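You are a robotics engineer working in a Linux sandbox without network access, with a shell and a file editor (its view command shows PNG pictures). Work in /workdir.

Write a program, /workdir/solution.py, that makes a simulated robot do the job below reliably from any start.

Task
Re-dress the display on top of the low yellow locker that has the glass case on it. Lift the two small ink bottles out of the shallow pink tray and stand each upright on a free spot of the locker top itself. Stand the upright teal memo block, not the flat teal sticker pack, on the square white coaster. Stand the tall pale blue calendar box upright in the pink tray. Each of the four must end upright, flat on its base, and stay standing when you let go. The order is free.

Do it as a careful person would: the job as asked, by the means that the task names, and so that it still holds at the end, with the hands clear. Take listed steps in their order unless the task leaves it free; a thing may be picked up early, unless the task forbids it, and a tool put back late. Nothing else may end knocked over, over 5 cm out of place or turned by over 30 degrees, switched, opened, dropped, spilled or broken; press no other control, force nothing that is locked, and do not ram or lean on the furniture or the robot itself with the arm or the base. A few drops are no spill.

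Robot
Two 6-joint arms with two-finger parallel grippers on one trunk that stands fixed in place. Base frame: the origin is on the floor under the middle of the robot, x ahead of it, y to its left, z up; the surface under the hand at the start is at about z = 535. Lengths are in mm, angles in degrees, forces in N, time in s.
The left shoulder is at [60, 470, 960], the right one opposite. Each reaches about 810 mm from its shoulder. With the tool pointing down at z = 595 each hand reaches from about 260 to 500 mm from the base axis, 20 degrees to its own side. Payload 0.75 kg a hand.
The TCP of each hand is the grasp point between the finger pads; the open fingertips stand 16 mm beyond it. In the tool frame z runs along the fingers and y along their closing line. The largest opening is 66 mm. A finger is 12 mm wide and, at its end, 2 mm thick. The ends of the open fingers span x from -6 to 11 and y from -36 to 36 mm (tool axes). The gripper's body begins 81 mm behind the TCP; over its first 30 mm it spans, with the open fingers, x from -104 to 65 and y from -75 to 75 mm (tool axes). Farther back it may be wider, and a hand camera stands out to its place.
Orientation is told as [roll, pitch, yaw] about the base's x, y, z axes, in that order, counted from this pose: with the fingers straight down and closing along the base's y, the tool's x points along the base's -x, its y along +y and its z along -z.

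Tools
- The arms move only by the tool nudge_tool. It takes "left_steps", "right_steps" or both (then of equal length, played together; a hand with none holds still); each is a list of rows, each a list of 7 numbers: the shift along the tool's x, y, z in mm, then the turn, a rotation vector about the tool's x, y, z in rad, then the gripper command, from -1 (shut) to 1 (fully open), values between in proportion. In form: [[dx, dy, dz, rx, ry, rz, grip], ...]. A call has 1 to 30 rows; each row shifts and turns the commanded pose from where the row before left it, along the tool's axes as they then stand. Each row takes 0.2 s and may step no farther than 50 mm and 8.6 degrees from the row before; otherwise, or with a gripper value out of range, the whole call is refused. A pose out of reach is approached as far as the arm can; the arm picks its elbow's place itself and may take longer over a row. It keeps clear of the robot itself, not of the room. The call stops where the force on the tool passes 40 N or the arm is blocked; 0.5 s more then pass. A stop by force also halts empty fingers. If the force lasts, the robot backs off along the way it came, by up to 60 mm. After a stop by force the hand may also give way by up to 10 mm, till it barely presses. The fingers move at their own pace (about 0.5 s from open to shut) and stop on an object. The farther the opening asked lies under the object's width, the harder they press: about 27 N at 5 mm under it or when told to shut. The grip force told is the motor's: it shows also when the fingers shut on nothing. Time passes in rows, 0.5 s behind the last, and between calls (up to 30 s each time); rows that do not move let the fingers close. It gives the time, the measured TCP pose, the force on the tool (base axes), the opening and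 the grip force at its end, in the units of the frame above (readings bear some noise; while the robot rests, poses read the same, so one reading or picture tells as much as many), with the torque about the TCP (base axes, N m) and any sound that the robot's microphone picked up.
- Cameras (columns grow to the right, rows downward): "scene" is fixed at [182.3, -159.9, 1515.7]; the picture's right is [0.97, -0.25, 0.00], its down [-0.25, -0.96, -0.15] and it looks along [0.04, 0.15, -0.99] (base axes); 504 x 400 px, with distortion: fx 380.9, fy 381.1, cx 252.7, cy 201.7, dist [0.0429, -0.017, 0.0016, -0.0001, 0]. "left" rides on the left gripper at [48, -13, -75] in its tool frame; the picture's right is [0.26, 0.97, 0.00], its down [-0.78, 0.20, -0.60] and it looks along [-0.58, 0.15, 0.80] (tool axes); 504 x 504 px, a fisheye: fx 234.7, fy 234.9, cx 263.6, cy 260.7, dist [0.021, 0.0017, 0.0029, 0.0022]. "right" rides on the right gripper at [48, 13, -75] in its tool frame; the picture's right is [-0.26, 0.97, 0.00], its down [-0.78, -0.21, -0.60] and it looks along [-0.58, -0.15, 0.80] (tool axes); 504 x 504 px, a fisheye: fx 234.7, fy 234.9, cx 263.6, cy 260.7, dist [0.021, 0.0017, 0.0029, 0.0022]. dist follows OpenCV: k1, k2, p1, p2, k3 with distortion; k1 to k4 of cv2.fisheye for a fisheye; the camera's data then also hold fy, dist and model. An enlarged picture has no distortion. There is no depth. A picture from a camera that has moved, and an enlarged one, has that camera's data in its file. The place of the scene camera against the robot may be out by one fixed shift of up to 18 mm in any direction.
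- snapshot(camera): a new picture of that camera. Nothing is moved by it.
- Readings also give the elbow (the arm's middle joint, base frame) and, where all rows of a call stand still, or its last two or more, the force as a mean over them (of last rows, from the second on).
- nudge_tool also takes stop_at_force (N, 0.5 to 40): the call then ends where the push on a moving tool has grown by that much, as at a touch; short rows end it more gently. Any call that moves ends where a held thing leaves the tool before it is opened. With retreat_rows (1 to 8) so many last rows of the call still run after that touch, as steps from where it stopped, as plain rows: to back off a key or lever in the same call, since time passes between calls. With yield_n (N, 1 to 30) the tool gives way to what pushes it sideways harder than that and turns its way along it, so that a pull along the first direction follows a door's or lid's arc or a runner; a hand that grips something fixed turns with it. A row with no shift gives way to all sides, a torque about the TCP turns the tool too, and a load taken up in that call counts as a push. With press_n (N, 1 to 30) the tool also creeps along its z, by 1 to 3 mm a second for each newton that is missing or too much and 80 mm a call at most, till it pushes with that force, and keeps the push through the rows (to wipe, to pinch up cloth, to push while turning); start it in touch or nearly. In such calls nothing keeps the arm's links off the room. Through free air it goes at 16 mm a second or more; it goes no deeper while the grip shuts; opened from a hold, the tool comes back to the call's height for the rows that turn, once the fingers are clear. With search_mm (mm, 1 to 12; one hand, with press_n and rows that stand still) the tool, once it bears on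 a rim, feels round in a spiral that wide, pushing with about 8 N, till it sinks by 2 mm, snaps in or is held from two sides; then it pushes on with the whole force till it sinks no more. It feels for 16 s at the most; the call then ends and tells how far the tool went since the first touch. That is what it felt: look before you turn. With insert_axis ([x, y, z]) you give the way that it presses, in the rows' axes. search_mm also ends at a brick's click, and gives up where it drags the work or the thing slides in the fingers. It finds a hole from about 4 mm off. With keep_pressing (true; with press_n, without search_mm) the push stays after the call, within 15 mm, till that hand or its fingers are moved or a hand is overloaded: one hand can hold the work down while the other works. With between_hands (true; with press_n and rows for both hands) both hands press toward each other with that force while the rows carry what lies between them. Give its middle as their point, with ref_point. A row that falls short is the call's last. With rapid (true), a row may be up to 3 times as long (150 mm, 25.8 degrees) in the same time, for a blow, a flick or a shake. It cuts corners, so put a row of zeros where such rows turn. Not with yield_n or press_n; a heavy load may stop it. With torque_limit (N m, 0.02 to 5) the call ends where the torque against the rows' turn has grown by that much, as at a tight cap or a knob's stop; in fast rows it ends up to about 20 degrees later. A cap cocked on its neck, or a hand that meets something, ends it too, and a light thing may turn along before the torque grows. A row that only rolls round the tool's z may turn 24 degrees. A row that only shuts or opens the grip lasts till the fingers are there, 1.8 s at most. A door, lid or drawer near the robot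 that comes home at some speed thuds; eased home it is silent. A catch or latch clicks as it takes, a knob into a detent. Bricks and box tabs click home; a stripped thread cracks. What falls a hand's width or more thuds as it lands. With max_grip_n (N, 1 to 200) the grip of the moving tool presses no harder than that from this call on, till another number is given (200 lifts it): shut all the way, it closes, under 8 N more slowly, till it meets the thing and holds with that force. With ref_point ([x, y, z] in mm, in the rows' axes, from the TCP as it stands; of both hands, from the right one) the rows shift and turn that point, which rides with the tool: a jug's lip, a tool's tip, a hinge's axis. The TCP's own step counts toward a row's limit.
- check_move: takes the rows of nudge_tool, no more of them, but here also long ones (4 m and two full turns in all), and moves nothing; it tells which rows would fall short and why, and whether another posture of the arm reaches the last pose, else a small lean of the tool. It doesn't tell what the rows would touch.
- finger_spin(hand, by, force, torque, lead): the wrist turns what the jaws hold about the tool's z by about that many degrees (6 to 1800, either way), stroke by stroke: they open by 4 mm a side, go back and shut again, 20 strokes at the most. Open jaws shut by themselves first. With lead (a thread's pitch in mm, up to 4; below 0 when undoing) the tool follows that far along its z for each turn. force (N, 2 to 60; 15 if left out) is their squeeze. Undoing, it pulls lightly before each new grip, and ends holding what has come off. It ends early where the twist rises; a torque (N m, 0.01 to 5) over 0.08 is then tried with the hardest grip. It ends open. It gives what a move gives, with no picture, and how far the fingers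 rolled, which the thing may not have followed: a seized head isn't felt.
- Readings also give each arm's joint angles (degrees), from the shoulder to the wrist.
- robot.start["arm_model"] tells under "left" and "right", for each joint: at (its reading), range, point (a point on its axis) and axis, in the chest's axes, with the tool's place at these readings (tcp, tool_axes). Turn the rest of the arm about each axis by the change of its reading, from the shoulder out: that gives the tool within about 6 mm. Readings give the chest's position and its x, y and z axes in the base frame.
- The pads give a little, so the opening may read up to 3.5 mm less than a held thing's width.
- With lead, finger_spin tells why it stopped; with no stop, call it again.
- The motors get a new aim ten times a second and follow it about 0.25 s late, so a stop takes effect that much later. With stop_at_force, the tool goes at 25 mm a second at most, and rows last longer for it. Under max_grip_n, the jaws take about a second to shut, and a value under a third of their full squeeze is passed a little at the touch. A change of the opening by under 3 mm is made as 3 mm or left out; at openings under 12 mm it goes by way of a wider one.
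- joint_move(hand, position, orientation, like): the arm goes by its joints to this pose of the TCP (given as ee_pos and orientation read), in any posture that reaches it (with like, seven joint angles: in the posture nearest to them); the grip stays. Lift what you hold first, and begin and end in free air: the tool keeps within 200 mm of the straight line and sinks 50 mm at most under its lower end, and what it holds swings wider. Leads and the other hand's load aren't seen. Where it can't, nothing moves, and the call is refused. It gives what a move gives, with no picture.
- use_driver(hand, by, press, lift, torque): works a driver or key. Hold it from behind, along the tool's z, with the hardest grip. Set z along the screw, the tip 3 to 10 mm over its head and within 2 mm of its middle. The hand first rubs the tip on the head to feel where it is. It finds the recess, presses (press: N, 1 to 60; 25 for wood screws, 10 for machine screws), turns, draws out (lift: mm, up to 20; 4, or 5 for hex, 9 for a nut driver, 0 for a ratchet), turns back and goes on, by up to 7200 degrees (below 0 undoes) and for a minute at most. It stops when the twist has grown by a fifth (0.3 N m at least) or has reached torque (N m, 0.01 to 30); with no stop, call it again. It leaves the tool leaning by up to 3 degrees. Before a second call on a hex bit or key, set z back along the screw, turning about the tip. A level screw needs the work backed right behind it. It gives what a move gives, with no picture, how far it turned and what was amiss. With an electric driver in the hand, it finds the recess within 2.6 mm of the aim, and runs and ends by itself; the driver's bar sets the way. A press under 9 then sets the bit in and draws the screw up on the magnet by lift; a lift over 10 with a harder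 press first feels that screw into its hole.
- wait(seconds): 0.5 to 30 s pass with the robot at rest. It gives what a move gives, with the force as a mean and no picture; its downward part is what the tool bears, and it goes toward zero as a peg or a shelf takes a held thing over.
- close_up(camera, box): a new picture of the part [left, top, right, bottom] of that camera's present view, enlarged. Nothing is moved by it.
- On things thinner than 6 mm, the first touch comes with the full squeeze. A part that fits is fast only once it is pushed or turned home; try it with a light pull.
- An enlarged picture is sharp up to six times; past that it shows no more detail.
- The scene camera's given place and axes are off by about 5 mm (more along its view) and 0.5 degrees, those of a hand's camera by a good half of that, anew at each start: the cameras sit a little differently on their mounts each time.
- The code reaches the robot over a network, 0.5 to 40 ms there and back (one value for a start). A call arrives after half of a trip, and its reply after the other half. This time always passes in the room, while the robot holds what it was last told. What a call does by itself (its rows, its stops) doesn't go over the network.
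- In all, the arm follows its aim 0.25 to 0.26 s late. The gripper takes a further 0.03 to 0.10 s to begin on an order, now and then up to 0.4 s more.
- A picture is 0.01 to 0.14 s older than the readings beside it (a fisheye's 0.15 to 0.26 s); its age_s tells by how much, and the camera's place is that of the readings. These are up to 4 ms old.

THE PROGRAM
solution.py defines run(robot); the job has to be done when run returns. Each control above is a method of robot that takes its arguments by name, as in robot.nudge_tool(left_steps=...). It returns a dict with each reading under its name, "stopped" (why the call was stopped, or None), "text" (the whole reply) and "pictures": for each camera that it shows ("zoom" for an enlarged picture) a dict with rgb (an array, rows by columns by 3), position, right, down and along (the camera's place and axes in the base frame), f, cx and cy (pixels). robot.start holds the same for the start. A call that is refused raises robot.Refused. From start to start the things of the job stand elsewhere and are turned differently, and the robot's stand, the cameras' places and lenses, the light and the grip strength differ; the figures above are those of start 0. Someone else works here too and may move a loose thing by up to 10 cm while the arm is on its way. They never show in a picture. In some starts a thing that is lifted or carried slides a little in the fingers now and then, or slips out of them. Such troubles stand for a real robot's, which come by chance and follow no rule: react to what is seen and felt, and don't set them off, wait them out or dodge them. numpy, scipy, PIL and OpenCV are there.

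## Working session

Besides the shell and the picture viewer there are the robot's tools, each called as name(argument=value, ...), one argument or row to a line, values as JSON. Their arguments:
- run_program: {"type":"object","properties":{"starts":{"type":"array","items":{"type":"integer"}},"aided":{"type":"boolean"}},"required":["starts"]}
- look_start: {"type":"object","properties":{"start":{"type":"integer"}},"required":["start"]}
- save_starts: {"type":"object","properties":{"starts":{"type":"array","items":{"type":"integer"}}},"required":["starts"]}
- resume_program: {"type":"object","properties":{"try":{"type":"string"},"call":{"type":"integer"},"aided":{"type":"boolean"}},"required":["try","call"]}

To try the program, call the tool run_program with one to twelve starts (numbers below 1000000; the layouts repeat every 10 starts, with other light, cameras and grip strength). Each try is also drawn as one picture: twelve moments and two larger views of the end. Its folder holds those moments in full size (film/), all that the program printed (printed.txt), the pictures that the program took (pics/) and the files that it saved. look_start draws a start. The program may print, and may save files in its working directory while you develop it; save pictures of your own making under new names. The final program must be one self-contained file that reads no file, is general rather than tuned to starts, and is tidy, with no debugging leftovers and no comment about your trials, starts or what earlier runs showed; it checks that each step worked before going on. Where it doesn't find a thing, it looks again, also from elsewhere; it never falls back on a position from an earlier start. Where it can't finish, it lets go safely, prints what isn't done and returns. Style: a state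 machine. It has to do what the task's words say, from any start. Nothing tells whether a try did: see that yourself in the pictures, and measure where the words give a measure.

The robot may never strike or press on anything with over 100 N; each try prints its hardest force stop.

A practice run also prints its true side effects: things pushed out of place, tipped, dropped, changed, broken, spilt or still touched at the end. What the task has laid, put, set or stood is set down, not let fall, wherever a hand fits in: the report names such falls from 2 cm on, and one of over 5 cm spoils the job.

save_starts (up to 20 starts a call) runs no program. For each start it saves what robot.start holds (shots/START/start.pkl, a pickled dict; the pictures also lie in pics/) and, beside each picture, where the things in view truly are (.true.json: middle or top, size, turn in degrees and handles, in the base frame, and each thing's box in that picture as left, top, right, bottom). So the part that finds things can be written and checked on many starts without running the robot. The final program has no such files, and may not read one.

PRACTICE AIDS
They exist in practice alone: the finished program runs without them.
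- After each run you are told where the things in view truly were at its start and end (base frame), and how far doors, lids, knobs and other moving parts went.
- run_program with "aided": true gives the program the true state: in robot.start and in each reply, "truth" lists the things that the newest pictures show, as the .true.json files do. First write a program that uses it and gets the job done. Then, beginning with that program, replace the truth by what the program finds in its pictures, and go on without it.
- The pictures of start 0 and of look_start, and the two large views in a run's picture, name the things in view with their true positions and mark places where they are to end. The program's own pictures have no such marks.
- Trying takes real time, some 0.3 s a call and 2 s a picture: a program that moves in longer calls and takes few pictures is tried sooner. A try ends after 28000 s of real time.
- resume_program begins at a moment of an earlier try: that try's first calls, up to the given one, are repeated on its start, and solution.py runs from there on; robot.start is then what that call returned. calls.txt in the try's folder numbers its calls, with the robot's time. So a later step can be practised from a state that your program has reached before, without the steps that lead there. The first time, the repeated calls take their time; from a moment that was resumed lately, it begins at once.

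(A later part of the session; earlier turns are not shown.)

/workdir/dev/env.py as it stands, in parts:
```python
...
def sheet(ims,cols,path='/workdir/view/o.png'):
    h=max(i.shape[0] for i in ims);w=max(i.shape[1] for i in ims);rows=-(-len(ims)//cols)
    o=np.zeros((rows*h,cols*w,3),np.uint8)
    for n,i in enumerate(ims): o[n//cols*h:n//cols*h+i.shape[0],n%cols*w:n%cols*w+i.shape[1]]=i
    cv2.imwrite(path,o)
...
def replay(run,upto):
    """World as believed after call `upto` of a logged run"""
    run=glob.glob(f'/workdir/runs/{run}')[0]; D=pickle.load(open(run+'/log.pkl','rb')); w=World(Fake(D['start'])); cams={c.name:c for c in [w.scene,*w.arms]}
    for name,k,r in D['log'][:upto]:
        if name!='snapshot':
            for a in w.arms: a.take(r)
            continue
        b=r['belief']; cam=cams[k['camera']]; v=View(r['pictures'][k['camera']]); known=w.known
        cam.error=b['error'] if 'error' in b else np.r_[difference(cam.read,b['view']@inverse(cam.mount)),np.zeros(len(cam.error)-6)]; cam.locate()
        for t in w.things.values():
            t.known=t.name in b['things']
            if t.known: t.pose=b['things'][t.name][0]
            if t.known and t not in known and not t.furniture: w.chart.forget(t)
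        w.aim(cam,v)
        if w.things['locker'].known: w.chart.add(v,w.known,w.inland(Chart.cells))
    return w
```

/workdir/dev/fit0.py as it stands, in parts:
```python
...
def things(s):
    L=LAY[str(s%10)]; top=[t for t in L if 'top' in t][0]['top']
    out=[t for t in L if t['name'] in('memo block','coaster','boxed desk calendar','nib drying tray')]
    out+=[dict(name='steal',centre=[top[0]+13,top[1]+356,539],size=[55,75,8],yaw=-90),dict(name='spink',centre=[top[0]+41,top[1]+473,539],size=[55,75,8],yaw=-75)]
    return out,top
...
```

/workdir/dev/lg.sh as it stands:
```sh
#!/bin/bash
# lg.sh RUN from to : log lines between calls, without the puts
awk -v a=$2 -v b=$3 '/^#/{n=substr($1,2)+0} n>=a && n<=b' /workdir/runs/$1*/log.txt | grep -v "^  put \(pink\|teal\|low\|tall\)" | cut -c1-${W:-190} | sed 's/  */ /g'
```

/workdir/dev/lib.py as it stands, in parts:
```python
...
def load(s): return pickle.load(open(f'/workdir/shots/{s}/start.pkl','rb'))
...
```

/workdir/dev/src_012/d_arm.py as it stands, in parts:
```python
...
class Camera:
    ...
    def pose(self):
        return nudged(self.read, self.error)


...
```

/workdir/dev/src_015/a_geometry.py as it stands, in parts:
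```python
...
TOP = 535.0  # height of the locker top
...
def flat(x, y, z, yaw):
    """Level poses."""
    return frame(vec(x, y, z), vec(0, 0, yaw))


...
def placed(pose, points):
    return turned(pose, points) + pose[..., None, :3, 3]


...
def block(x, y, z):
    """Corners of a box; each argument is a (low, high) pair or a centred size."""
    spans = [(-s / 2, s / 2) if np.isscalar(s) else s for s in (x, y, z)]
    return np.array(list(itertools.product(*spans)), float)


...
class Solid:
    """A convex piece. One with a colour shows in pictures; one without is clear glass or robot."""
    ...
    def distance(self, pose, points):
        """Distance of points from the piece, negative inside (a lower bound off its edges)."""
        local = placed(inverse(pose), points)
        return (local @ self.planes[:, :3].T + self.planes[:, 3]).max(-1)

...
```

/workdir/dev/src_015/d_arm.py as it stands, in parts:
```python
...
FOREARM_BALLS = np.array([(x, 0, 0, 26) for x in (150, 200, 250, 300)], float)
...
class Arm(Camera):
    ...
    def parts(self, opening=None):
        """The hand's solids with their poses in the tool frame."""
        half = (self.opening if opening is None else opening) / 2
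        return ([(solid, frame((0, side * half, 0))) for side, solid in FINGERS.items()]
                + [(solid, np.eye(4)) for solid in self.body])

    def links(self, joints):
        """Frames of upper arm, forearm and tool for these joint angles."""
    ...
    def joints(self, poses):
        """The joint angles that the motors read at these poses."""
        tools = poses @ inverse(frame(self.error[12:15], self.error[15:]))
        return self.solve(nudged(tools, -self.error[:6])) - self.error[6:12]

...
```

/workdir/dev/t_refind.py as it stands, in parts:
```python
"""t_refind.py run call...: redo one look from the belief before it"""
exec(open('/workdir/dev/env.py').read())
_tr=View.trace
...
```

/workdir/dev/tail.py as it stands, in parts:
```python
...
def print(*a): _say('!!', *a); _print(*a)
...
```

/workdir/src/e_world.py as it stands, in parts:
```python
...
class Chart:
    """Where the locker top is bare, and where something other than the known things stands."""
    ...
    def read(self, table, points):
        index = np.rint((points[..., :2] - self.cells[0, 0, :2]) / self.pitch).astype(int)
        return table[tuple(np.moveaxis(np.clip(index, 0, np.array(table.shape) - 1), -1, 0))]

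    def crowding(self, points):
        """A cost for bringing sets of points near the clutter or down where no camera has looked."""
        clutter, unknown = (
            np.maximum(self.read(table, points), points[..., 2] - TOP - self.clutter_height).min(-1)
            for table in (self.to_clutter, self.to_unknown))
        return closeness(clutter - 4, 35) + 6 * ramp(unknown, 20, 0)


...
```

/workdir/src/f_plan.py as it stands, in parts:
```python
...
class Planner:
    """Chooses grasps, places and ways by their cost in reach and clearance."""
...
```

run_program(
  starts=[59,52,53,56,57,58],
  aided=true,
)

```text
start 59: the program ran to its end; ended at 707 s after 380 calls; force stops 0; side effects: ink tipped; picture: runs/018_start59/film.png
truly, at the start (base frame, mm): ink bottle middle [319.0, -79.0, 567.0], turned 110.0 degrees; near locker top top [420.0, -140.0, 535.0], turned -90.0 degrees; ink bottle middle [385.0, -55.0, 567.0], turned 110.0 degrees; memo block middle [552.0, 197.0, 585.0], turned 29.0 degrees; coaster middle [361.0, 82.0, 537.0], turned -10.0 degrees; boxed desk calendar middle [530.0, -156.0, 590.0], turned 84.0 degrees; nib drying tray middle [352.0, -67.0, 542.0], turned -160.0 degrees; candy pouch middle [655.0, -212.0, 750.0], turned -91.0 degrees; wooden bookmark middle [520.0, 85.0, 640.0], turned -90.0 degrees; wooden bookmark middle [523.0, 85.0, 640.0], turned -90.0 degrees; wooden bookmark middle [526.0, 85.0, 640.0], turned -90.0 degrees; candy pouch middle [721.0, -217.0, 750.0], turned -91.0 degrees; candy pouch middle [654.0, -84.0, 750.0], turned -89.0 degrees; display glass middle [510.0, 85.0, 600.0], turned 0.0 degrees; enamel pin box middle [490.0, -440.0, 574.0], turned -88.0 degrees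; sticker pack middle [433.0, 216.0, 539.0], turned -90.0 degrees
truly, at the end (base frame, mm): ink bottle middle [444.0, -336.0, 556.0], turned -26.0 degrees; near locker top top [420.0, -140.0, 535.0], turned -90.0 degrees; ink bottle middle [385.0, -250.0, 563.0], turned 58.0 degrees; memo block middle [362.0, 82.0, 589.0], turned 35.0 degrees; coaster middle [362.0, 82.0, 537.0], turned -11.0 degrees; boxed desk calendar middle [353.0, -65.0, 594.0], turned 20.0 degrees; nib drying tray middle [352.0, -67.0, 542.0], turned -160.0 degrees; guest book middle [390.0, 500.0, 559.0], turned -86.0 degrees; glass display case lid middle [459.0, -580.0, 633.0], turned to -0.0 degrees (shut 0.0, open 100.0); enamel pin box middle [410.0, -440.0, 554.0], turned -91.0 degrees; guest book middle [390.0, 500.0, 543.0], turned -90.0 degrees; enamel pin box middle [440.0, -530.0, 571.0], turned -85.0 degrees; enamel pin box middle [490.0, -440.0, 574.0], turned -88.0 degrees; glass display case middle [460.0, -580.0, 582.0], turned -90.0 degrees; sticker pack middle [461.0, 333.0, 539.0], turned -75.0 degrees; prompt card deck middle [580.0, 475.0, 589.0], turned -90.0 degrees
truly, parts that move: glass display case lid turns from 0 (shut) to 100 (open) degrees: -0 at the start, -0 to -0 on the way, -0 at the end; near locker second door turns from 0 (shut) to 105 (open) degrees: 0 at the start, 0 to 0 on the way, 0 at the end; near locker third door turns from 0 (shut) to 105 (open) degrees: 0 at the start, 0 to 0 on the way, 0 at the end
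release: knocked over for practice
approach: the black-capped bottle is not seen where it should be
No safe grasp for the black-capped bottle as it is seen to stand.
release: knocked over for practice
No safe grasp for the black-capped bottle as it is seen to stand.
lift: the right arm stopped: stopped in row 7 (right hand): the held thing left the tool; the commanded pose is now the measured one
No safe grasp for the black-capped bottle as it is seen to stand.
No safe grasp for the black-capped bottle as it is seen to stand.
No safe grasp for the black-capped bottle as it is seen to stand.
approach: the fingers could not be set round the memo block
No safe grasp for the black-capped bottle as it is seen to stand.
lift: the memo block does not sit in the fingers as it did
No safe grasp for the black-capped bottle as it is seen to stand.
No safe grasp for the black-capped bottle as it is seen to stand.
No safe grasp for the black-capped bottle as it is seen to stand.
No safe grasp for the black-capped bottle as it is seen to stand.
No safe grasp for the black-capped bottle as it is seen to stand.
No safe grasp for the black-capped bottle as it is seen to stand.
Not done: the black-capped bottle does not stand on the locker.

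start 52: the program ran to its end; ended at 652 s after 314 calls; force stops 3, the hardest at 40 N; side effects: ink tipped; glass case was pushed out of place; picture: runs/018_start52/film.png
truly, at the start (base frame, mm): ink bottle middle [312.0, -107.0, 567.0], turned 162.0 degrees; near locker top top [420.0, -140.0, 535.0], turned -90.0 degrees; ink bottle middle [334.0, -41.0, 567.0], turned 162.0 degrees; memo block middle [564.0, 337.0, 585.0], turned 5.0 degrees; coaster middle [351.0, 83.0, 537.0], turned -100.0 degrees; boxed desk calendar middle [365.0, -242.0, 590.0], turned 119.0 degrees; nib drying tray middle [323.0, -74.0, 542.0], turned -108.0 degrees; wooden bookmark middle [520.0, 85.0, 640.0], turned -90.0 degrees; wooden bookmark middle [523.0, 85.0, 640.0], turned -90.0 degrees; potted plant middle [723.0, 242.0, 767.0], turned 85.0 degrees; display glass middle [510.0, 85.0, 600.0], turned 0.0 degrees; candy pouch middle [655.0, -212.0, 750.0], turned -91.0 degrees; sticker pack middle [433.0, 216.0, 539.0], turned -90.0 degrees; candy pouch middle [654.0, -84.0, 750.0], turned -89.0 degrees; wooden bookmark middle [569.0, -24.0, 633.0], turned -90.0 degrees; wooden bookmark middle [571.0, -24.0, 632.0], turned -90.0 degrees
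truly, at the end (base frame, mm): ink bottle middle [327.0, -500.0, 556.0], turned -101.0 degrees; near locker top top [420.0, -140.0, 535.0], turned -90.0 degrees; ink bottle middle [334.0, -41.0, 567.0], turned 162.0 degrees; memo block middle [564.0, 337.0, 585.0], turned 5.0 degrees; coaster middle [351.0, 83.0, 537.0], turned -100.0 degrees; boxed desk calendar middle [365.0, -242.0, 590.0], turned 119.0 degrees; nib drying tray middle [323.0, -74.0, 542.0], turned -108.0 degrees; enamel pin box middle [456.0, -591.0, 546.0], turned -99.0 degrees; enamel pin box middle [481.0, -492.0, 571.0], turned -88.0 degrees; glass display case lid middle [499.0, -544.0, 633.0], turned to -0.0 degrees (shut 0.0, open 100.0); glass display case middle [500.0, -544.0, 582.0], turned -93.0 degrees; enamel pin box middle [455.0, -401.0, 554.0], turned -94.0 degrees; enamel pin box middle [462.0, -682.0, 549.0], turned -93.0 degrees; enamel pin box middle [536.0, -595.0, 556.0], turned -95.0 degrees; enamel pin box middle [535.0, -405.0, 574.0], turned -91.0 degrees; enamel pin box middle [547.0, -686.0, 559.0], turned -97.0 degrees
truly, parts that move: glass display case lid turns from 0 (shut) to 100 (open) degrees: -0 at the start, -0 to -0 on the way, -0 at the end; near locker second door turns from 0 (shut) to 105 (open) degrees: 0 at the start, 0 to 0 on the way, 0 at the end; near locker third door turns from 0 (shut) to 105 (open) degrees: 0 at the start, 0 to 0 on the way, 0 at the end; near locker fourth door turns from 0 (shut) to 105 (open) degrees: 0 at the start, 0 to 0 on the way, 0 at the end
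carry: the right arm stopped: stopped in row 5 (right hand): the held thing left the tool; the commanded pose is now the measured one
lift: the black-capped bottle does not sit in the fingers as it did
approach: the fingers could not be set round the black-capped bottle
set_down: the right arm stopped: stopped in row 3 (right hand): the force on the tool passed its limit at 40 N (the readings are from after the stop); the commanded pose is now the measured one
set_down: the right arm stopped: stopped in row 4 (right hand): the force on the tool passed its limit at 40 N (the readings are from after the stop); the commanded pose is now the measured one
release: knocked over for practice
approach: the black-capped bottle is not seen where it should be
approach: the right arm stopped: stopped in row 10 (right hand): the force on the tool passed its limit at 40 N (the readings are from after the stop); the commanded pose is now the measured one
approach: there is no clear way for the right hand
back_off: the wrist cannot turn that way
back_off: the wrist cannot turn that way
back_off: the wrist cannot turn that way
back_off: the wrist cannot turn that way
back_off: the wrist cannot turn that way
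back_off: the wrist cannot turn that way
back_off: the wrist cannot turn that way
back_off: the wrist cannot turn that way
back_off: the wrist cannot turn that way
back_off: the wrist cannot turn that way
back_off: the wrist cannot turn that way
back_off: the wrist cannot turn that way
back_off: the wrist cannot turn that way
back_off: the wrist cannot turn that way
back_off: the wrist cannot turn that way
back_off: the wrist cannot turn that way
back_off: the wrist cannot turn that way
back_off: the wrist cannot turn that way
back_off: the wrist cannot turn that way
back_off: the wrist cannot turn that way
back_off: the wrist cannot turn that way
Not done: the white-capped bottle does not stand on the locker.
Not done: the black-capped bottle does not stand on the locker.
Not done: the calendar box does not stand on the tray.
Not done: the memo block does not stand on the coaster.

start 53: the program ran to its end; ended at 745 s after 454 calls; force stops 0; side effects: ink tipped; picture: runs/018_start53/film.png
truly, at the start (base frame, mm): ink bottle middle [293.0, -82.0, 567.0], turned 95.0 degrees; near locker top top [420.0, -140.0, 535.0], turned -90.0 degrees; ink bottle middle [363.0, -76.0, 567.0], turned 95.0 degrees; memo block middle [556.0, 268.0, 585.0], turned -60.0 degrees; coaster middle [398.0, 67.0, 537.0], turned -93.0 degrees; boxed desk calendar middle [421.0, -223.0, 590.0], turned -171.0 degrees; nib drying tray middle [328.0, -79.0, 542.0], turned -175.0 degrees; wooden bookmark middle [520.0, 85.0, 640.0], turned -90.0 degrees; wooden bookmark middle [523.0, 85.0, 640.0], turned -90.0 degrees; wooden bookmark middle [526.0, 85.0, 640.0], turned -90.0 degrees; display glass middle [510.0, 85.0, 600.0], turned 0.0 degrees; candy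 pouch middle [655.0, -212.0, 750.0], turned -91.0 degrees; sticker pack middle [433.0, 216.0, 539.0], turned -90.0 degrees; wooden bookmark middle [569.0, -24.0, 633.0], turned -90.0 degrees; candy pouch middle [654.0, -84.0, 750.0], turned -89.0 degrees; wooden bookmark middle [571.0, -24.0, 632.0], turned -90.0 degrees
truly, at the end (base frame, mm): ink bottle middle [350.0, -295.0, 563.0], turned -135.0 degrees; near locker top top [420.0, -140.0, 535.0], turned -90.0 degrees; ink bottle middle [326.0, -528.0, 552.0], turned -14.0 degrees; memo block middle [398.0, 68.0, 589.0], turned -92.0 degrees; coaster middle [398.0, 67.0, 537.0], turned -93.0 degrees; boxed desk calendar middle [328.0, -78.0, 594.0], turned -175.0 degrees; nib drying tray middle [328.0, -79.0, 542.0], turned -175.0 degrees; guest book middle [390.0, 500.0, 559.0], turned -86.0 degrees; glass display case lid middle [474.0, -582.0, 633.0], turned to -0.0 degrees (shut 0.0, open 100.0); enamel pin box middle [422.0, -442.0, 554.0], turned -91.0 degrees; guest book middle [390.0, 500.0, 543.0], turned -90.0 degrees; enamel pin box middle [453.0, -532.0, 571.0], turned -85.0 degrees; enamel pin box middle [503.0, -442.0, 574.0], turned -87.0 degrees; glass display case middle [475.0, -582.0, 582.0], turned -90.0 degrees; sticker pack middle [461.0, 333.0, 539.0], turned -75.0 degrees; enamel pin box middle [433.0, -632.0, 546.0], turned -96.0 degrees
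truly, parts that move: glass display case lid turns from 0 (shut) to 100 (open) degrees: -0 at the start, -0 to -0 on the way, -0 at the end; near locker second door turns from 0 (shut) to 105 (open) degrees: 0 at the start, 0 to 0 on the way, 0 at the end; near locker third door turns from 0 (shut) to 105 (open) degrees: 0 at the start, 0 to 0 on the way, 0 at the end
carry: the black-capped bottle cannot be brought to the locker in this grasp
carry: the black-capped bottle cannot be brought to the locker in this grasp
carry: the black-capped bottle cannot be brought to the locker in this grasp
carry: the black-capped bottle cannot be brought to the locker in this grasp
carry: the black-capped bottle cannot be brought to the locker in this grasp
carry: the black-capped bottle cannot be brought to the locker in this grasp
carry: the black-capped bottle cannot be brought to the locker in this grasp
carry: the black-capped bottle cannot be brought to the locker in this grasp
carry: the black-capped bottle cannot be brought to the locker in this grasp
carry: the black-capped bottle cannot be brought to the locker in this grasp
carry: the black-capped bottle cannot be brought to the locker in this grasp
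release: knocked over for practice
approach: the black-capped bottle is not seen where it should be
No safe grasp for the black-capped bottle as it is seen to stand.
carry: the white-capped bottle cannot be brought to the locker in this grasp
carry: the white-capped bottle cannot be brought to the locker in this grasp
release: knocked over for practice
No safe grasp for the white-capped bottle as it is seen to stand.
No safe grasp for the black-capped bottle as it is seen to stand.
No safe grasp for the white-capped bottle as it is seen to stand.
No safe grasp for the white-capped bottle as it is seen to stand.
No safe grasp for the white-capped bottle as it is seen to stand.
No safe grasp for the white-capped bottle as it is seen to stand.
No safe grasp for the white-capped bottle as it is seen to stand.
No safe grasp for the white-capped bottle as it is seen to stand.
Not done: the white-capped bottle does not stand on the locker.

start 56: the program ran to its end; ended at 503 s after 279 calls; force stops 0; side effects: none; picture: runs/018_start56/film.png
truly, at the start (base frame, mm): ink bottle middle [297.0, -181.0, 567.0], turned 140.0 degrees; near locker top top [370.0, -190.0, 535.0], turned -90.0 degrees; ink bottle middle [341.0, -127.0, 567.0], turned 140.0 degrees; memo block middle [500.0, 175.0, 585.0], turned 142.0 degrees; coaster middle [262.0, 108.0, 537.0], turned -139.0 degrees; boxed desk calendar middle [383.0, -326.0, 590.0], turned -164.0 degrees; nib drying tray middle [319.0, -154.0, 542.0], turned -130.0 degrees; candy pouch middle [605.0, -262.0, 750.0], turned -91.0 degrees; wooden bookmark middle [470.0, 35.0, 640.0], turned -90.0 degrees; wooden bookmark middle [473.0, 35.0, 640.0], turned -90.0 degrees; wooden bookmark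 middle [476.0, 35.0, 640.0], turned -90.0 degrees; display glass middle [460.0, 35.0, 600.0], turned 0.0 degrees; candy pouch middle [604.0, -134.0, 750.0], turned -89.0 degrees; candy pouch middle [671.0, -267.0, 750.0], turned -91.0 degrees; sticker pack middle [383.0, 166.0, 539.0], turned -90.0 degrees; candy pouch middle [604.0, -117.0, 1055.0], turned -91.0 degrees
truly, at the end (base frame, mm): ink bottle middle [372.0, -40.0, 563.0], turned -9.0 degrees; near locker top top [370.0, -190.0, 535.0], turned -90.0 degrees; ink bottle middle [474.0, -216.0, 563.0], turned 157.0 degrees; memo block middle [264.0, 108.0, 589.0], turned 42.0 degrees; coaster middle [262.0, 108.0, 537.0], turned -139.0 degrees; boxed desk calendar middle [318.0, -150.0, 594.0], turned -129.0 degrees; nib drying tray middle [318.0, -152.0, 542.0], turned -129.0 degrees; guest book middle [340.0, 450.0, 559.0], turned -86.0 degrees; glass display case lid middle [409.0, -630.0, 633.0], turned to -0.0 degrees (shut 0.0, open 100.0); enamel pin box middle [360.0, -490.0, 554.0], turned -91.0 degrees; guest book middle [340.0, 450.0, 543.0], turned -90.0 degrees; enamel pin box middle [440.0, -490.0, 574.0], turned -88.0 degrees; enamel pin box middle [390.0, -580.0, 571.0], turned -85.0 degrees; prompt card deck middle [530.0, 425.0, 589.0], turned -90.0 degrees; prompt card deck middle [530.0, 515.0, 589.0], turned -90.0 degrees; glass display case middle [410.0, -630.0, 582.0], turned -90.0 degrees
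truly, parts that move: glass display case lid turns from 0 (shut) to 100 (open) degrees: -0 at the start, -0 to -0 on the way, -0 at the end; near locker second door turns from 0 (shut) to 105 (open) degrees: 0 at the start, 0 to 0 on the way, 0 at the end
release: knocked over for practice
release: knocked over for practice

start 57: the program ran to its end; ended at 763 s after 400 calls; force stops 0; side effects: none; picture: runs/018_start57/film.png
truly, at the start (base frame, mm): ink bottle middle [493.0, -204.0, 567.0], turned -107.0 degrees; near locker top top [370.0, -190.0, 535.0], turned -90.0 degrees; ink bottle middle [425.0, -184.0, 567.0], turned -107.0 degrees; memo block middle [505.0, 268.0, 585.0], turned -82.0 degrees; coaster middle [262.0, 7.0, 537.0], turned 61.0 degrees; boxed desk calendar middle [314.0, -291.0, 590.0], turned 110.0 degrees; nib drying tray middle [459.0, -194.0, 542.0], turned -17.0 degrees; candy pouch middle [605.0, -262.0, 750.0], turned -91.0 degrees; wooden bookmark middle [470.0, 35.0, 640.0], turned -90.0 degrees; wooden bookmark middle [473.0, 35.0, 640.0], turned -90.0 degrees; wooden bookmark middle [476.0, 35.0, 640.0], turned -90.0 degrees; candy pouch middle [604.0, -134.0, 750.0], turned -89.0 degrees; wooden bookmark middle [519.0, -74.0, 633.0], turned -90.0 degrees; wooden bookmark middle [521.0, -74.0, 632.0], turned -90.0 degrees; wooden bookmark middle [524.0, -74.0, 633.0], turned -90.0 degrees; display glass middle [460.0, 35.0, 600.0], turned 0.0 degrees
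truly, at the end (base frame, mm): ink bottle middle [475.0, -353.0, 563.0], turned -147.0 degrees; near locker top top [370.0, -190.0, 535.0], turned -90.0 degrees; ink bottle middle [382.0, -363.0, 563.0], turned -161.0 degrees; memo block middle [264.0, 5.0, 589.0], turned -120.0 degrees; coaster middle [262.0, 7.0, 537.0], turned 61.0 degrees; boxed desk calendar middle [462.0, -196.0, 594.0], turned 163.0 degrees; nib drying tray middle [459.0, -194.0, 542.0], turned -17.0 degrees; guest book middle [340.0, 450.0, 559.0], turned -86.0 degrees; guest book middle [340.0, 450.0, 543.0], turned -90.0 degrees; enamel pin box middle [360.0, -490.0, 554.0], turned -91.0 degrees; enamel pin box middle [440.0, -490.0, 574.0], turned -88.0 degrees; glass display case lid middle [409.0, -630.0, 633.0], turned to -0.0 degrees (shut 0.0, open 100.0); enamel pin box middle [390.0, -580.0, 571.0], turned -85.0 degrees; prompt card deck middle [530.0, 425.0, 589.0], turned -90.0 degrees; prompt card deck middle [530.0, 515.0, 589.0], turned -90.0 degrees; candy pouch middle [605.0, -262.0, 750.0], turned -91.0 degrees
truly, parts that move: glass display case lid turns from 0 (shut) to 100 (open) degrees: -0 at the start, -0 to -0 on the way, -0 at the end; near locker second door turns from 0 (shut) to 105 (open) degrees: 0 at the start, 0 to 0 on the way, 0 at the end; near locker third door turns from 0 (shut) to 105 (open) degrees: 0 at the start, 0 to 0 on the way, 0 at the end
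release: knocked over for practice
approach: the black-capped bottle is not seen where it should be
No safe grasp for the black-capped bottle as it is seen to stand.
release: knocked over for practice
No safe grasp for the white-capped bottle as it is seen to stand.
line_up: the calendar box could not be lined up over the tray

start 58: the program ran to its end; ended at 520 s after 273 calls; force stops 0; side effects: none; picture: runs/018_start58/film.png
truly, at the start (base frame, mm): ink bottle middle [324.0, -121.0, 567.0], turned -15.0 degrees; near locker top top [370.0, -190.0, 535.0], turned -90.0 degrees; ink bottle middle [306.0, -189.0, 567.0], turned -15.0 degrees; memo block middle [525.0, 169.0, 585.0], turned -150.0 degrees; coaster middle [276.0, 33.0, 537.0], turned -150.0 degrees; boxed desk calendar middle [474.0, -329.0, 590.0], turned 38.0 degrees; nib drying tray middle [315.0, -155.0, 542.0], turned 75.0 degrees; candy pouch middle [605.0, -262.0, 750.0], turned -91.0 degrees; wooden bookmark middle [470.0, 35.0, 640.0], turned -90.0 degrees; wooden bookmark middle [473.0, 35.0, 640.0], turned -90.0 degrees; wooden bookmark middle [476.0, 35.0, 640.0], turned -90.0 degrees; display glass middle [460.0, 35.0, 600.0], turned 0.0 degrees; candy pouch middle [671.0, -267.0, 750.0], turned -91.0 degrees; candy pouch middle [604.0, -134.0, 750.0], turned -89.0 degrees; wooden bookmark middle [519.0, -74.0, 633.0], turned -90.0 degrees; wooden bookmark middle [521.0, -74.0, 632.0], turned -90.0 degrees
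truly, at the end (base frame, mm): ink bottle middle [392.0, -199.0, 563.0], turned -38.0 degrees; near locker top top [370.0, -190.0, 535.0], turned -90.0 degrees; ink bottle middle [298.0, -303.0, 563.0], turned 15.0 degrees; memo block middle [275.0, 30.0, 589.0], turned -61.0 degrees; coaster middle [276.0, 32.0, 537.0], turned -150.0 degrees; boxed desk calendar middle [315.0, -153.0, 594.0], turned 75.0 degrees; nib drying tray middle [315.0, -155.0, 542.0], turned 75.0 degrees; guest book middle [340.0, 450.0, 559.0], turned -86.0 degrees; glass display case lid middle [409.0, -630.0, 633.0], turned to -0.0 degrees (shut 0.0, open 100.0); enamel pin box middle [360.0, -490.0, 554.0], turned -91.0 degrees; guest book middle [340.0, 450.0, 543.0], turned -90.0 degrees; enamel pin box middle [440.0, -490.0, 574.0], turned -88.0 degrees; enamel pin box middle [390.0, -580.0, 571.0], turned -85.0 degrees; prompt card deck middle [530.0, 425.0, 589.0], turned -90.0 degrees; glass display case middle [410.0, -630.0, 582.0], turned -90.0 degrees; prompt card deck middle [530.0, 515.0, 589.0], turned -90.0 degrees
truly, parts that move: glass display case lid turns from 0 (shut) to 100 (open) degrees: -0 at the start, -0 to -0 on the way, -0 at the end; near locker third door turns from 0 (shut) to 105 (open) degrees: 0 at the start, 0 to 0 on the way, 0 at the end; near locker second door turns from 0 (shut) to 105 (open) degrees: 0 at the start, 0 to 0 on the way, 0 at the end
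release: knocked over for practice
approach: the fingers could not be set round the white-capped bottle
carry: the black-capped bottle does not sit in the fingers as it did
```

```bash
cd /workdir && grep -v route runs/018_start52/log.txt | grep -n -E '^pick|^!!|KNOCK' | cut -c1-200 | head -30; cat > /tmp/d.py <<'E'
import pickle,sys
for run in ('018_start52','018_start53'):
    D=pickle.load(open(f'/workdir/runs/{run}/log.pkl','rb')); last=None
    for i,(n,k,r) in enumerate(D['log'],1):
        c=[x for x in r.get('truth',[]) if x['name']=='glass display case']
        if c and c[0]['centre']!=last: last=c[0]['centre']; print(run,i,last,c[0]['size'],c[0]['yaw'])
E
python3 /tmp/d.py; cat /tmp/est.txt
```

```text
21:pick black-capped bottle 1.6s cost 50.7 right at [ 323.2 -111.8  539. ] tool z [0.2, -0.06, -0.98] q [ 60.6  14.2  77.7 -24.5  27.4 102. ]
38:!! carry: the right arm stopped: stopped in row 5 (right hand): the held thing left the tool; the commanded pose is now the measured one
50:pick black-capped bottle 1.7s cost 52.2 right at [ 328.8 -111.6  539. ] tool z [0.31, -0.03, -0.95] q [ 60.   14.7  80.2 -44.   24.2 121.9]
74:!! lift: the black-capped bottle does not sit in the fingers as it did
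94:pick black-capped bottle 1.6s cost 49.1 right at [ 327. -114.  539.] tool z [0.29, -0.1, -0.95] q [ 61.4  12.9  76.6 -37.1  29.9 -62.9]
113:!! approach: the fingers could not be set round the black-capped bottle
124:pick black-capped bottle 1.8s cost 49.4 right at [ 327.8 -115.   539. ] tool z [0.3, -0.09, -0.95] q [ 62.   13.6  78.6 -39.1  27.9 117.3]
210:!! set_down: the right arm stopped: stopped in row 3 (right hand): the force on the tool passed its limit at 40 N (the readings are from after the stop); the commanded pose is now the measured one
257:!! set_down: the right arm stopped: stopped in row 4 (right hand): the force on the tool passed its limit at 40 N (the readings are from after the stop); the commanded pose is now the measured one
298:== KNOCK
301:!! release: knocked over for practice
315:pick black-capped bottle 0.9s cost 67.5 right at [ 345.9 -481.9  552. ] tool z [0.28, 0.53, -0.8] q [-31.3  11.9 111.1 101.5  37.9 154. ]
339:!! approach: the black-capped bottle is not seen where it should be
349:pick black-capped bottle 1.3s cost 60.4 right at [ 346.6 -481.1  552.3] tool z [0.16, 0.57, -0.81] q [-28.8  11.4 105.8  85.5  35.8  -7.3]
370:!! approach: the right arm stopped: stopped in row 10 (right hand): the force on the tool passed its limit at 40 N (the readings are from after the stop); the commanded pose is now the measured on
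380:pick black-capped bottle 1.4s cost 68.2 right at [ 346.7 -481.5  552.3] tool z [0.2, 0.46, -0.86] q [-26.1  12.5 110.5 104.5  32.  157.4]
386:pick white-capped bottle 1.4s cost 45.2 right at [346.5 -45.7 538.7] tool z [0.08, 0.5, -0.86] q [  51.2   10.2   75.5  100.1   15.  -116.4]
388:!! approach: there is no clear way for the right hand
391:!! back_off: the wrist cannot turn that way
394:!! back_off: the wrist cannot turn that way
397:!! back_off: the wrist cannot turn that way
400:!! back_off: the wrist cannot turn that way
403:!! back_off: the wrist cannot turn that way
406:!! back_off: the wrist cannot turn that way
409:!! back_off: the wrist cannot turn that way
412:!! back_off: the wrist cannot turn that way
415:!! back_off: the wrist cannot turn that way
418:!! back_off: the wrist cannot turn that way
421:!! back_off: the wrist cannot turn that way
424:!! back_off: the wrist cannot turn that way
018_start52 2 [460.0, -580.0, 582.0] [400.0, 190.0, 95.0] -90.0
018_start52 120 [461.0, -580.0, 582.0] [400.0, 190.0, 95.0] -90.0
018_start52 122 [465.0, -550.0, 582.0] [400.0, 190.0, 95.0] -93.0
018_start52 124 [464.0, -548.0, 582.0] [400.0, 190.0, 95.0] -93.0
018_start52 125 [464.0, -547.0, 582.0] [400.0, 190.0, 95.0] -93.0
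018_start52 146 [467.0, -547.0, 582.0] [400.0, 190.0, 95.0] -93.0
018_start52 147 [469.0, -546.0, 582.0] [400.0, 190.0, 95.0] -93.0
018_start52 152 [468.0, -546.0, 582.0] [400.0, 190.0, 95.0] -93.0
018_start52 155 [467.0, -546.0, 582.0] [400.0, 190.0, 95.0] -93.0
018_start52 187 [469.0, -546.0, 582.0] [400.0, 190.0, 95.0] -93.0
018_start52 234 [471.0, -546.0, 582.0] [400.0, 190.0, 95.0] -93.0
018_start52 236 [487.0, -548.0, 582.0] [400.0, 190.0, 95.0] -93.0
018_start52 274 [488.0, -548.0, 582.0] [400.0, 190.0, 95.0] -93.0
018_start52 282 [500.0, -544.0, 582.0] [400.0, 190.0, 95.0] -93.0
018_start53 2 [460.0, -580.0, 582.0] [400.0, 190.0, 95.0] -90.0
018_start53 228 [463.0, -580.0, 582.0] [400.0, 190.0, 95.0] -90.0
018_start53 230 [465.0, -580.0, 582.0] [400.0, 190.0, 95.0] -90.0
018_start53 276 [466.0, -580.0, 582.0] [400.0, 190.0, 95.0] -90.0
018_start53 278 [475.0, -582.0, 582.0] [400.0, 190.0, 95.0] -90.0
mean look time 0.80
white free 164 xy [0.7 1.6 3.1] z [0.1 0.2 0.4] yaw [0.9 2.9 7.2] tilt [0.  0.1 0.2] sight [68. 76. 92.] vis [45. 60. 71.]
white held 319 xy [1.3 2.5 5. ] z [0.5 1.3 5.1] yaw [0.5 2.3 8.6] tilt [ 0.6  2.9 19.9] sight [57. 74. 94.] vis [26. 40. 55.]
black free 151 xy [0.9 1.8 4.8] z [0.1 0.2 0.4] yaw [0.6 2.  8.5] tilt [0.  0.1 0.1] sight [44. 75. 88.] vis [21. 43. 57.]
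black held 327 xy [1.4 3.1 6.8] z [ 0.6  2.2 18.1] yaw [ 0.5  1.5 12.9] tilt [0.6 3.  9.8] sight [33. 80. 94.] vis [ 2. 21. 38.]
calen free 128 xy [1.  2.4 3.1] z [0.2 0.4 1.1] yaw [0.4 0.9 1.6] tilt [0.1 0.5 1.3] sight [ 80.  96. 100.] vis [ 62.  87. 100.]
calen held 264 xy [1.  2.1 6.5] z [0.6 1.1 3.7] yaw [0.4 1.  1.5] tilt [0.3 0.7 4.3] sight [ 44.  92. 100.] vis [33. 40. 57.]
memo free 148 xy [ 3.1  5.7 69.9] z [ 0.3  0.8 35.1] yaw [0.5 0.9 1.2] tilt [ 0.1  0.4 89.3] sight [ 13.  82. 100.] vis [ 86.  94. 100.]
memo held 303 xy [1.5 4.2 8.3] z [0.9 2.  3.1] yaw [0.4 1.  2.6] tilt [0.4 1.  6.7] sight [ 77.  91. 100.] vis [36. 50. 62.]
50 bad
```

View /workdir/runs/018_start52/film.png

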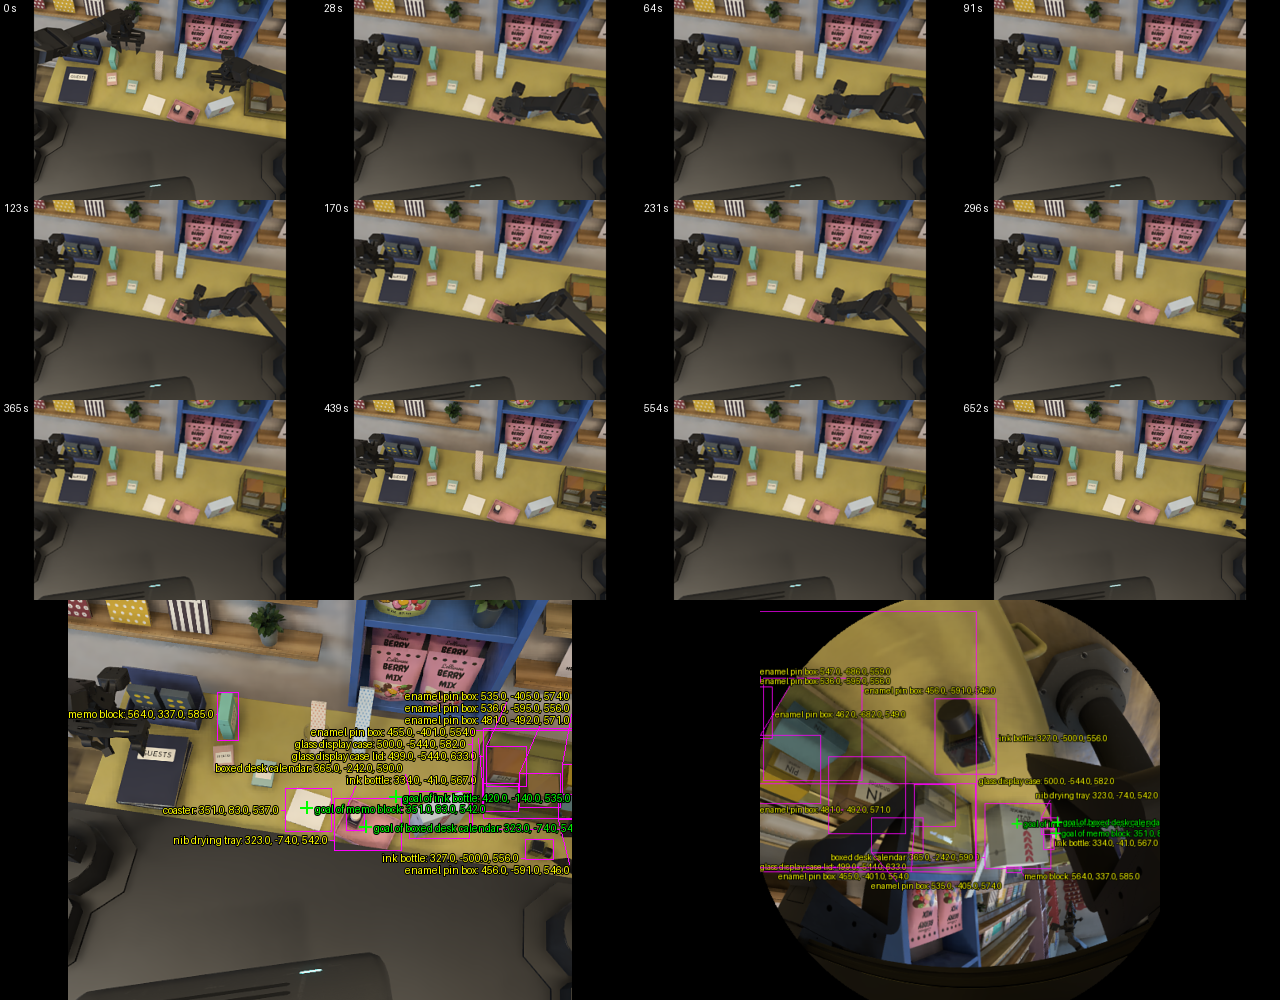

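```bash
cd /workdir && cat > /tmp/d.py <<'E'
exec(open('/workdir/dev/env.py').read())
ims=[]
for run,ns in (('018_start52',(115,117,119,121,123,145,235)),('018_start53',(225,227,229,277))):
  D=pickle.load(open(f'/workdir/runs/{run}/log.pkl','rb'))
  for n in ns:
    while D['log'][n-1][0]!='snapshot': n+=1
    w=replay(run,n); arm=w.arms[1]; P=Planner(w); T=D['log'][n-1][2]['truth']
    c=[x for x in T if x['name']=='glass display case']; tr=[x for x in T if 'tray' in x['name']] or [x for x in D['log'][1][2]['truth'] if 'tray' in x['name']]
    off=w.things['tray'].pose[:2,3]-tr[0]['centre'][:2]
    case=Solid(block(190,400,(0,100))); cp=flat(460+off[0],-580+off[1],TOP,0)
    g=[case.distance(cp,placed(arm.pose@p,s.skin)).min() for s,p in arm.parts()]
    fore=arm.links(arm.joints(arm.pose))[1]; gf=case.distance(cp,placed(fore,FOREARM_BALLS[:,:3])).min()-26
    cr=[w.chart.crowding(placed(arm.pose@p,s.skin)[None])[0] for s,p in arm.parts()]
    print(run[-2:],n,arm.pose[:3,3],'z',arm.pose[:3,2].round(2).tolist(),'gaps',np.round(g),'fore %.0f'%gf,'cost',np.round(cr),c and c[0]['centre'])
    if n in(115,116,117,225,226):
        im=np.zeros(w.chart.seen.shape+(3,),np.uint8); im[w.chart.seen>0]=(0,160,160); im[w.chart.to_clutter==0]=(0,0,255); im[(np.abs(case.distance(cp,Chart.cells.reshape(-1,3)+(0,0,50)))<2.2).reshape(im.shape[:2])]=(255,255,255)
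        ims.append(cv2.resize(im[::-1,::-1][:,150:],None,fx=3,fy=3,interpolation=cv2.INTER_NEAREST))
sheet(ims[:1]+ims[-1:],2)
E
export OMP_NUM_THREADS=1 OPENBLAS_NUM_THREADS=1; python3 /tmp/d.py 2>&1 | cut -c1-220 | head -20; dev/lg.sh 018_start52 108 125 | cut -c1-200 | grep -v 'cost 1000' | head -40
```

```text
52 115 [ 327.  -539.5  689.5] z [0.19, 0.62, -0.76] gaps [ 63.  38. 100. 104.  64. 126.] fore 178 cost [0. 0. 0. 0. 0. 0.] [460.0, -580.0, 582.0]
52 117 [ 324.8 -541.8  655.8] z [0.19, 0.62, -0.76] gaps [65. 29. 67. 71. 57. 93.] fore 146 cost [0. 0. 0. 0. 0. 0.] [460.0, -580.0, 582.0]
52 119 [ 323.3 -541.   620.8] z [0.19, 0.62, -0.76] gaps [66. 26. 32. 43. 55. 58.] fore 111 cost [0. 1. 1. 0. 0. 0.] [460.0, -580.0, 582.0]
52 121 [ 325.9 -543.4  588.4] z [0.19, 0.62, -0.76] gaps [64. 22.  1. 35. 52. 30.] fore 79 cost [   0.    2. 1348.    0.    0.    0.] [461.0, -580.0, 582.0]
52 123 [ 328.6 -501.2  589.6] z [0.19, 0.62, -0.76] gaps [61. 19.  1. 32. 49. 27.] fore 79 cost [   0.    0. 1348.    0.    0.    0.] [465.0, -550.0, 582.0]
52 149 [ 328.6 -494.7  587.6] z [0.19, 0.63, -0.75] gaps [61. 19. -0. 31. 48. 27.] fore 77 cost [   0.    0. 1348.    0.    0.    0.] [469.0, -546.0, 582.0]
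52 240 [ 317.2 -559.7  650.4] z [0.14, 0.61, -0.78] gaps [90. 22. 64. 69. 56. 88.] fore 143 cost [0. 3. 0. 0. 0. 0.] [487.0, -548.0, 582.0]
53 225 [ 324.  -565.5  655. ] z [0.2, 0.39, -0.9] gaps [69. 28. 82. 92. 73. 92.] fore 173 cost [0. 2. 0. 0. 0. 0.] [460.0, -580.0, 582.0]
53 227 [ 326.  -564.1  617.1] z [0.21, 0.39, -0.9] gaps [67. 20. 44. 56. 63. 55.] fore 135 cost [0. 9. 0. 0. 0. 0.] [460.0, -580.0, 582.0]
53 229 [ 322.2 -565.7  580.9] z [0.2, 0.39, -0.9] gaps [71. 21. 15. 40. 67. 27.] fore 99 cost [ 0.  9. 22.  0.  0.  2.] [463.0, -580.0, 582.0]
53 282 [ 305.7 -592.8  639.5] z [0.3, 0.5, -0.82] gaps [98. 34. 60. 79. 89. 77.] fore 139 cost [0. 0. 0. 0. 0. 0.] [475.0, -582.0, 582.0]
#108 move r 7 [ 324.4 -403.7 689.8] err [-0.6 1.3 -0.7 0. 0.2 0. ] F [3.1 1.2 2.4] w 33.1
#109 look r 0.3s [ 7.2 -8.5 1.1 -1. -1.3 3.3] cal 82/56 bla 100/44 hold [ 1.9 0.4 36.6 0.3 -162.8 0. ]
#110 move r 7 [ 324.9 -449.1 689.8] err [-0.2 -1.6 -1.5 0.4 0. -0.2] F [-6.3 2.8 6.9] w 33.1
#111 look r 0.3s [ 4.8 -9.5 0.6 -1.2 -1.1 3.3] loc 90/11 cal 60/50 bla 78/51 hold [ 1.7 0.4 36.8 0.4 -162.9 -0.1]
#112 move r 7 [ 325.3 -494.5 689.8] err [-1.1 -1.3 0.1 0.2 -0. 0.2] F [-6.6 5.5 6.7] w 33.1
#113 look r 0.3s [ 3.1 -9.6 0.1 -1.2 -0.7 3. ] loc 91/12 tra 77/18 cal 65/57 bla 77/50 hold [ 1.7 0.4 36.8 0.4 -163. -0.1]
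#114 move r 7 [ 325.7 -539.9 689.8] err [ 0.5 0.7 -0.3 0.3 -0. -0.2] F [-4.8 6. 7.1] w 33.1
#115 look r 0.3s [ 2.2 -8.8 -0.5 -1.3 -0.3 3.1] loc 77/22 tra 100/43 cal 69/72 bla 79/53 hold [ 1.6 0.4 36.9 0.4 -163. -0.2]
#116 move r 5 [ 325.7 -539.9 655.5] err [-0.8 -1.7 0.3 -0.1 -0.2 -0. ] F [-4.4 3.5 8.7] w 33.1
#117 look r 0.3s [ 2. -8.6 -0.4 -1.1 -0.2 3.1] loc 91/13 tra 84/27 cal 60/56 bla 80/55 hold [ 1.6 0.3 37.1 0.5 -163.1 -0.3]
#118 move r 6 [ 325.7 -539.9 621.2] err [-2.1 -1. -0.2 -0. 0.1 -0.2] F [-4.8 1.3 8.4] w 33.1
#119 look r 0.3s [ 1.6 -8.3 -0.5 -0.9 -0.2 3.2] loc 79/13 tra 83/12 cal 70/40 bla 78/51 hold [ 1.5 0.3 37.2 0.5 -163.2 -0.3]
#120 move r 5 [ 325.7 -539.9 586.9] err [ 0.1 -3.4 1.5 -0.3 -0.9 1. ] F [-7.4 2.6 18.2] w 33.1
#121 look r 0.3s [ 1.6 -8.1 -0.5 -0.9 -0.2 3.2] loc 47/10 cal 60/30 bla 78/51 hold [ 1.3 0.2 37.3 0.6 -163.3 -0.4]
 route 0.0s cost -52 [ 327. -542. 591.] [ 325. -494. 591.]
 route 0.0s cost -52 [ 327. -542. 591.] [ 325. -494. 591.]
#122 move r 7 [ 325.1 -493.7 591.2] err [ 3.4 -7.4 -1.5 -0.6 0. -1.4] F [ 4.9 -7.3 5.2] w 33.1
#123 look r 0.3s [ 1.6 -7.4 -0.2 -0.7 -0.3 3.2] cal 68/38 bla 78/51 hold [ 1.3 0.2 37.3 0.7 -163.2 -0.4]
== line_up
#124 move r 2 [ 325.4 -493.7 591.2] err [ 0.2 -1.8 -0.7 0.2 -0.1 -0.2] F [ 4.5 -9.5 5.2] w 33.1
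#125 move r 3 [ 325.4 -493.7 598. ] err [-1.7 5. -1.9 0.4 0.6 0.6] F [ 3.8 -1.8 -15.7] w 33.1
```

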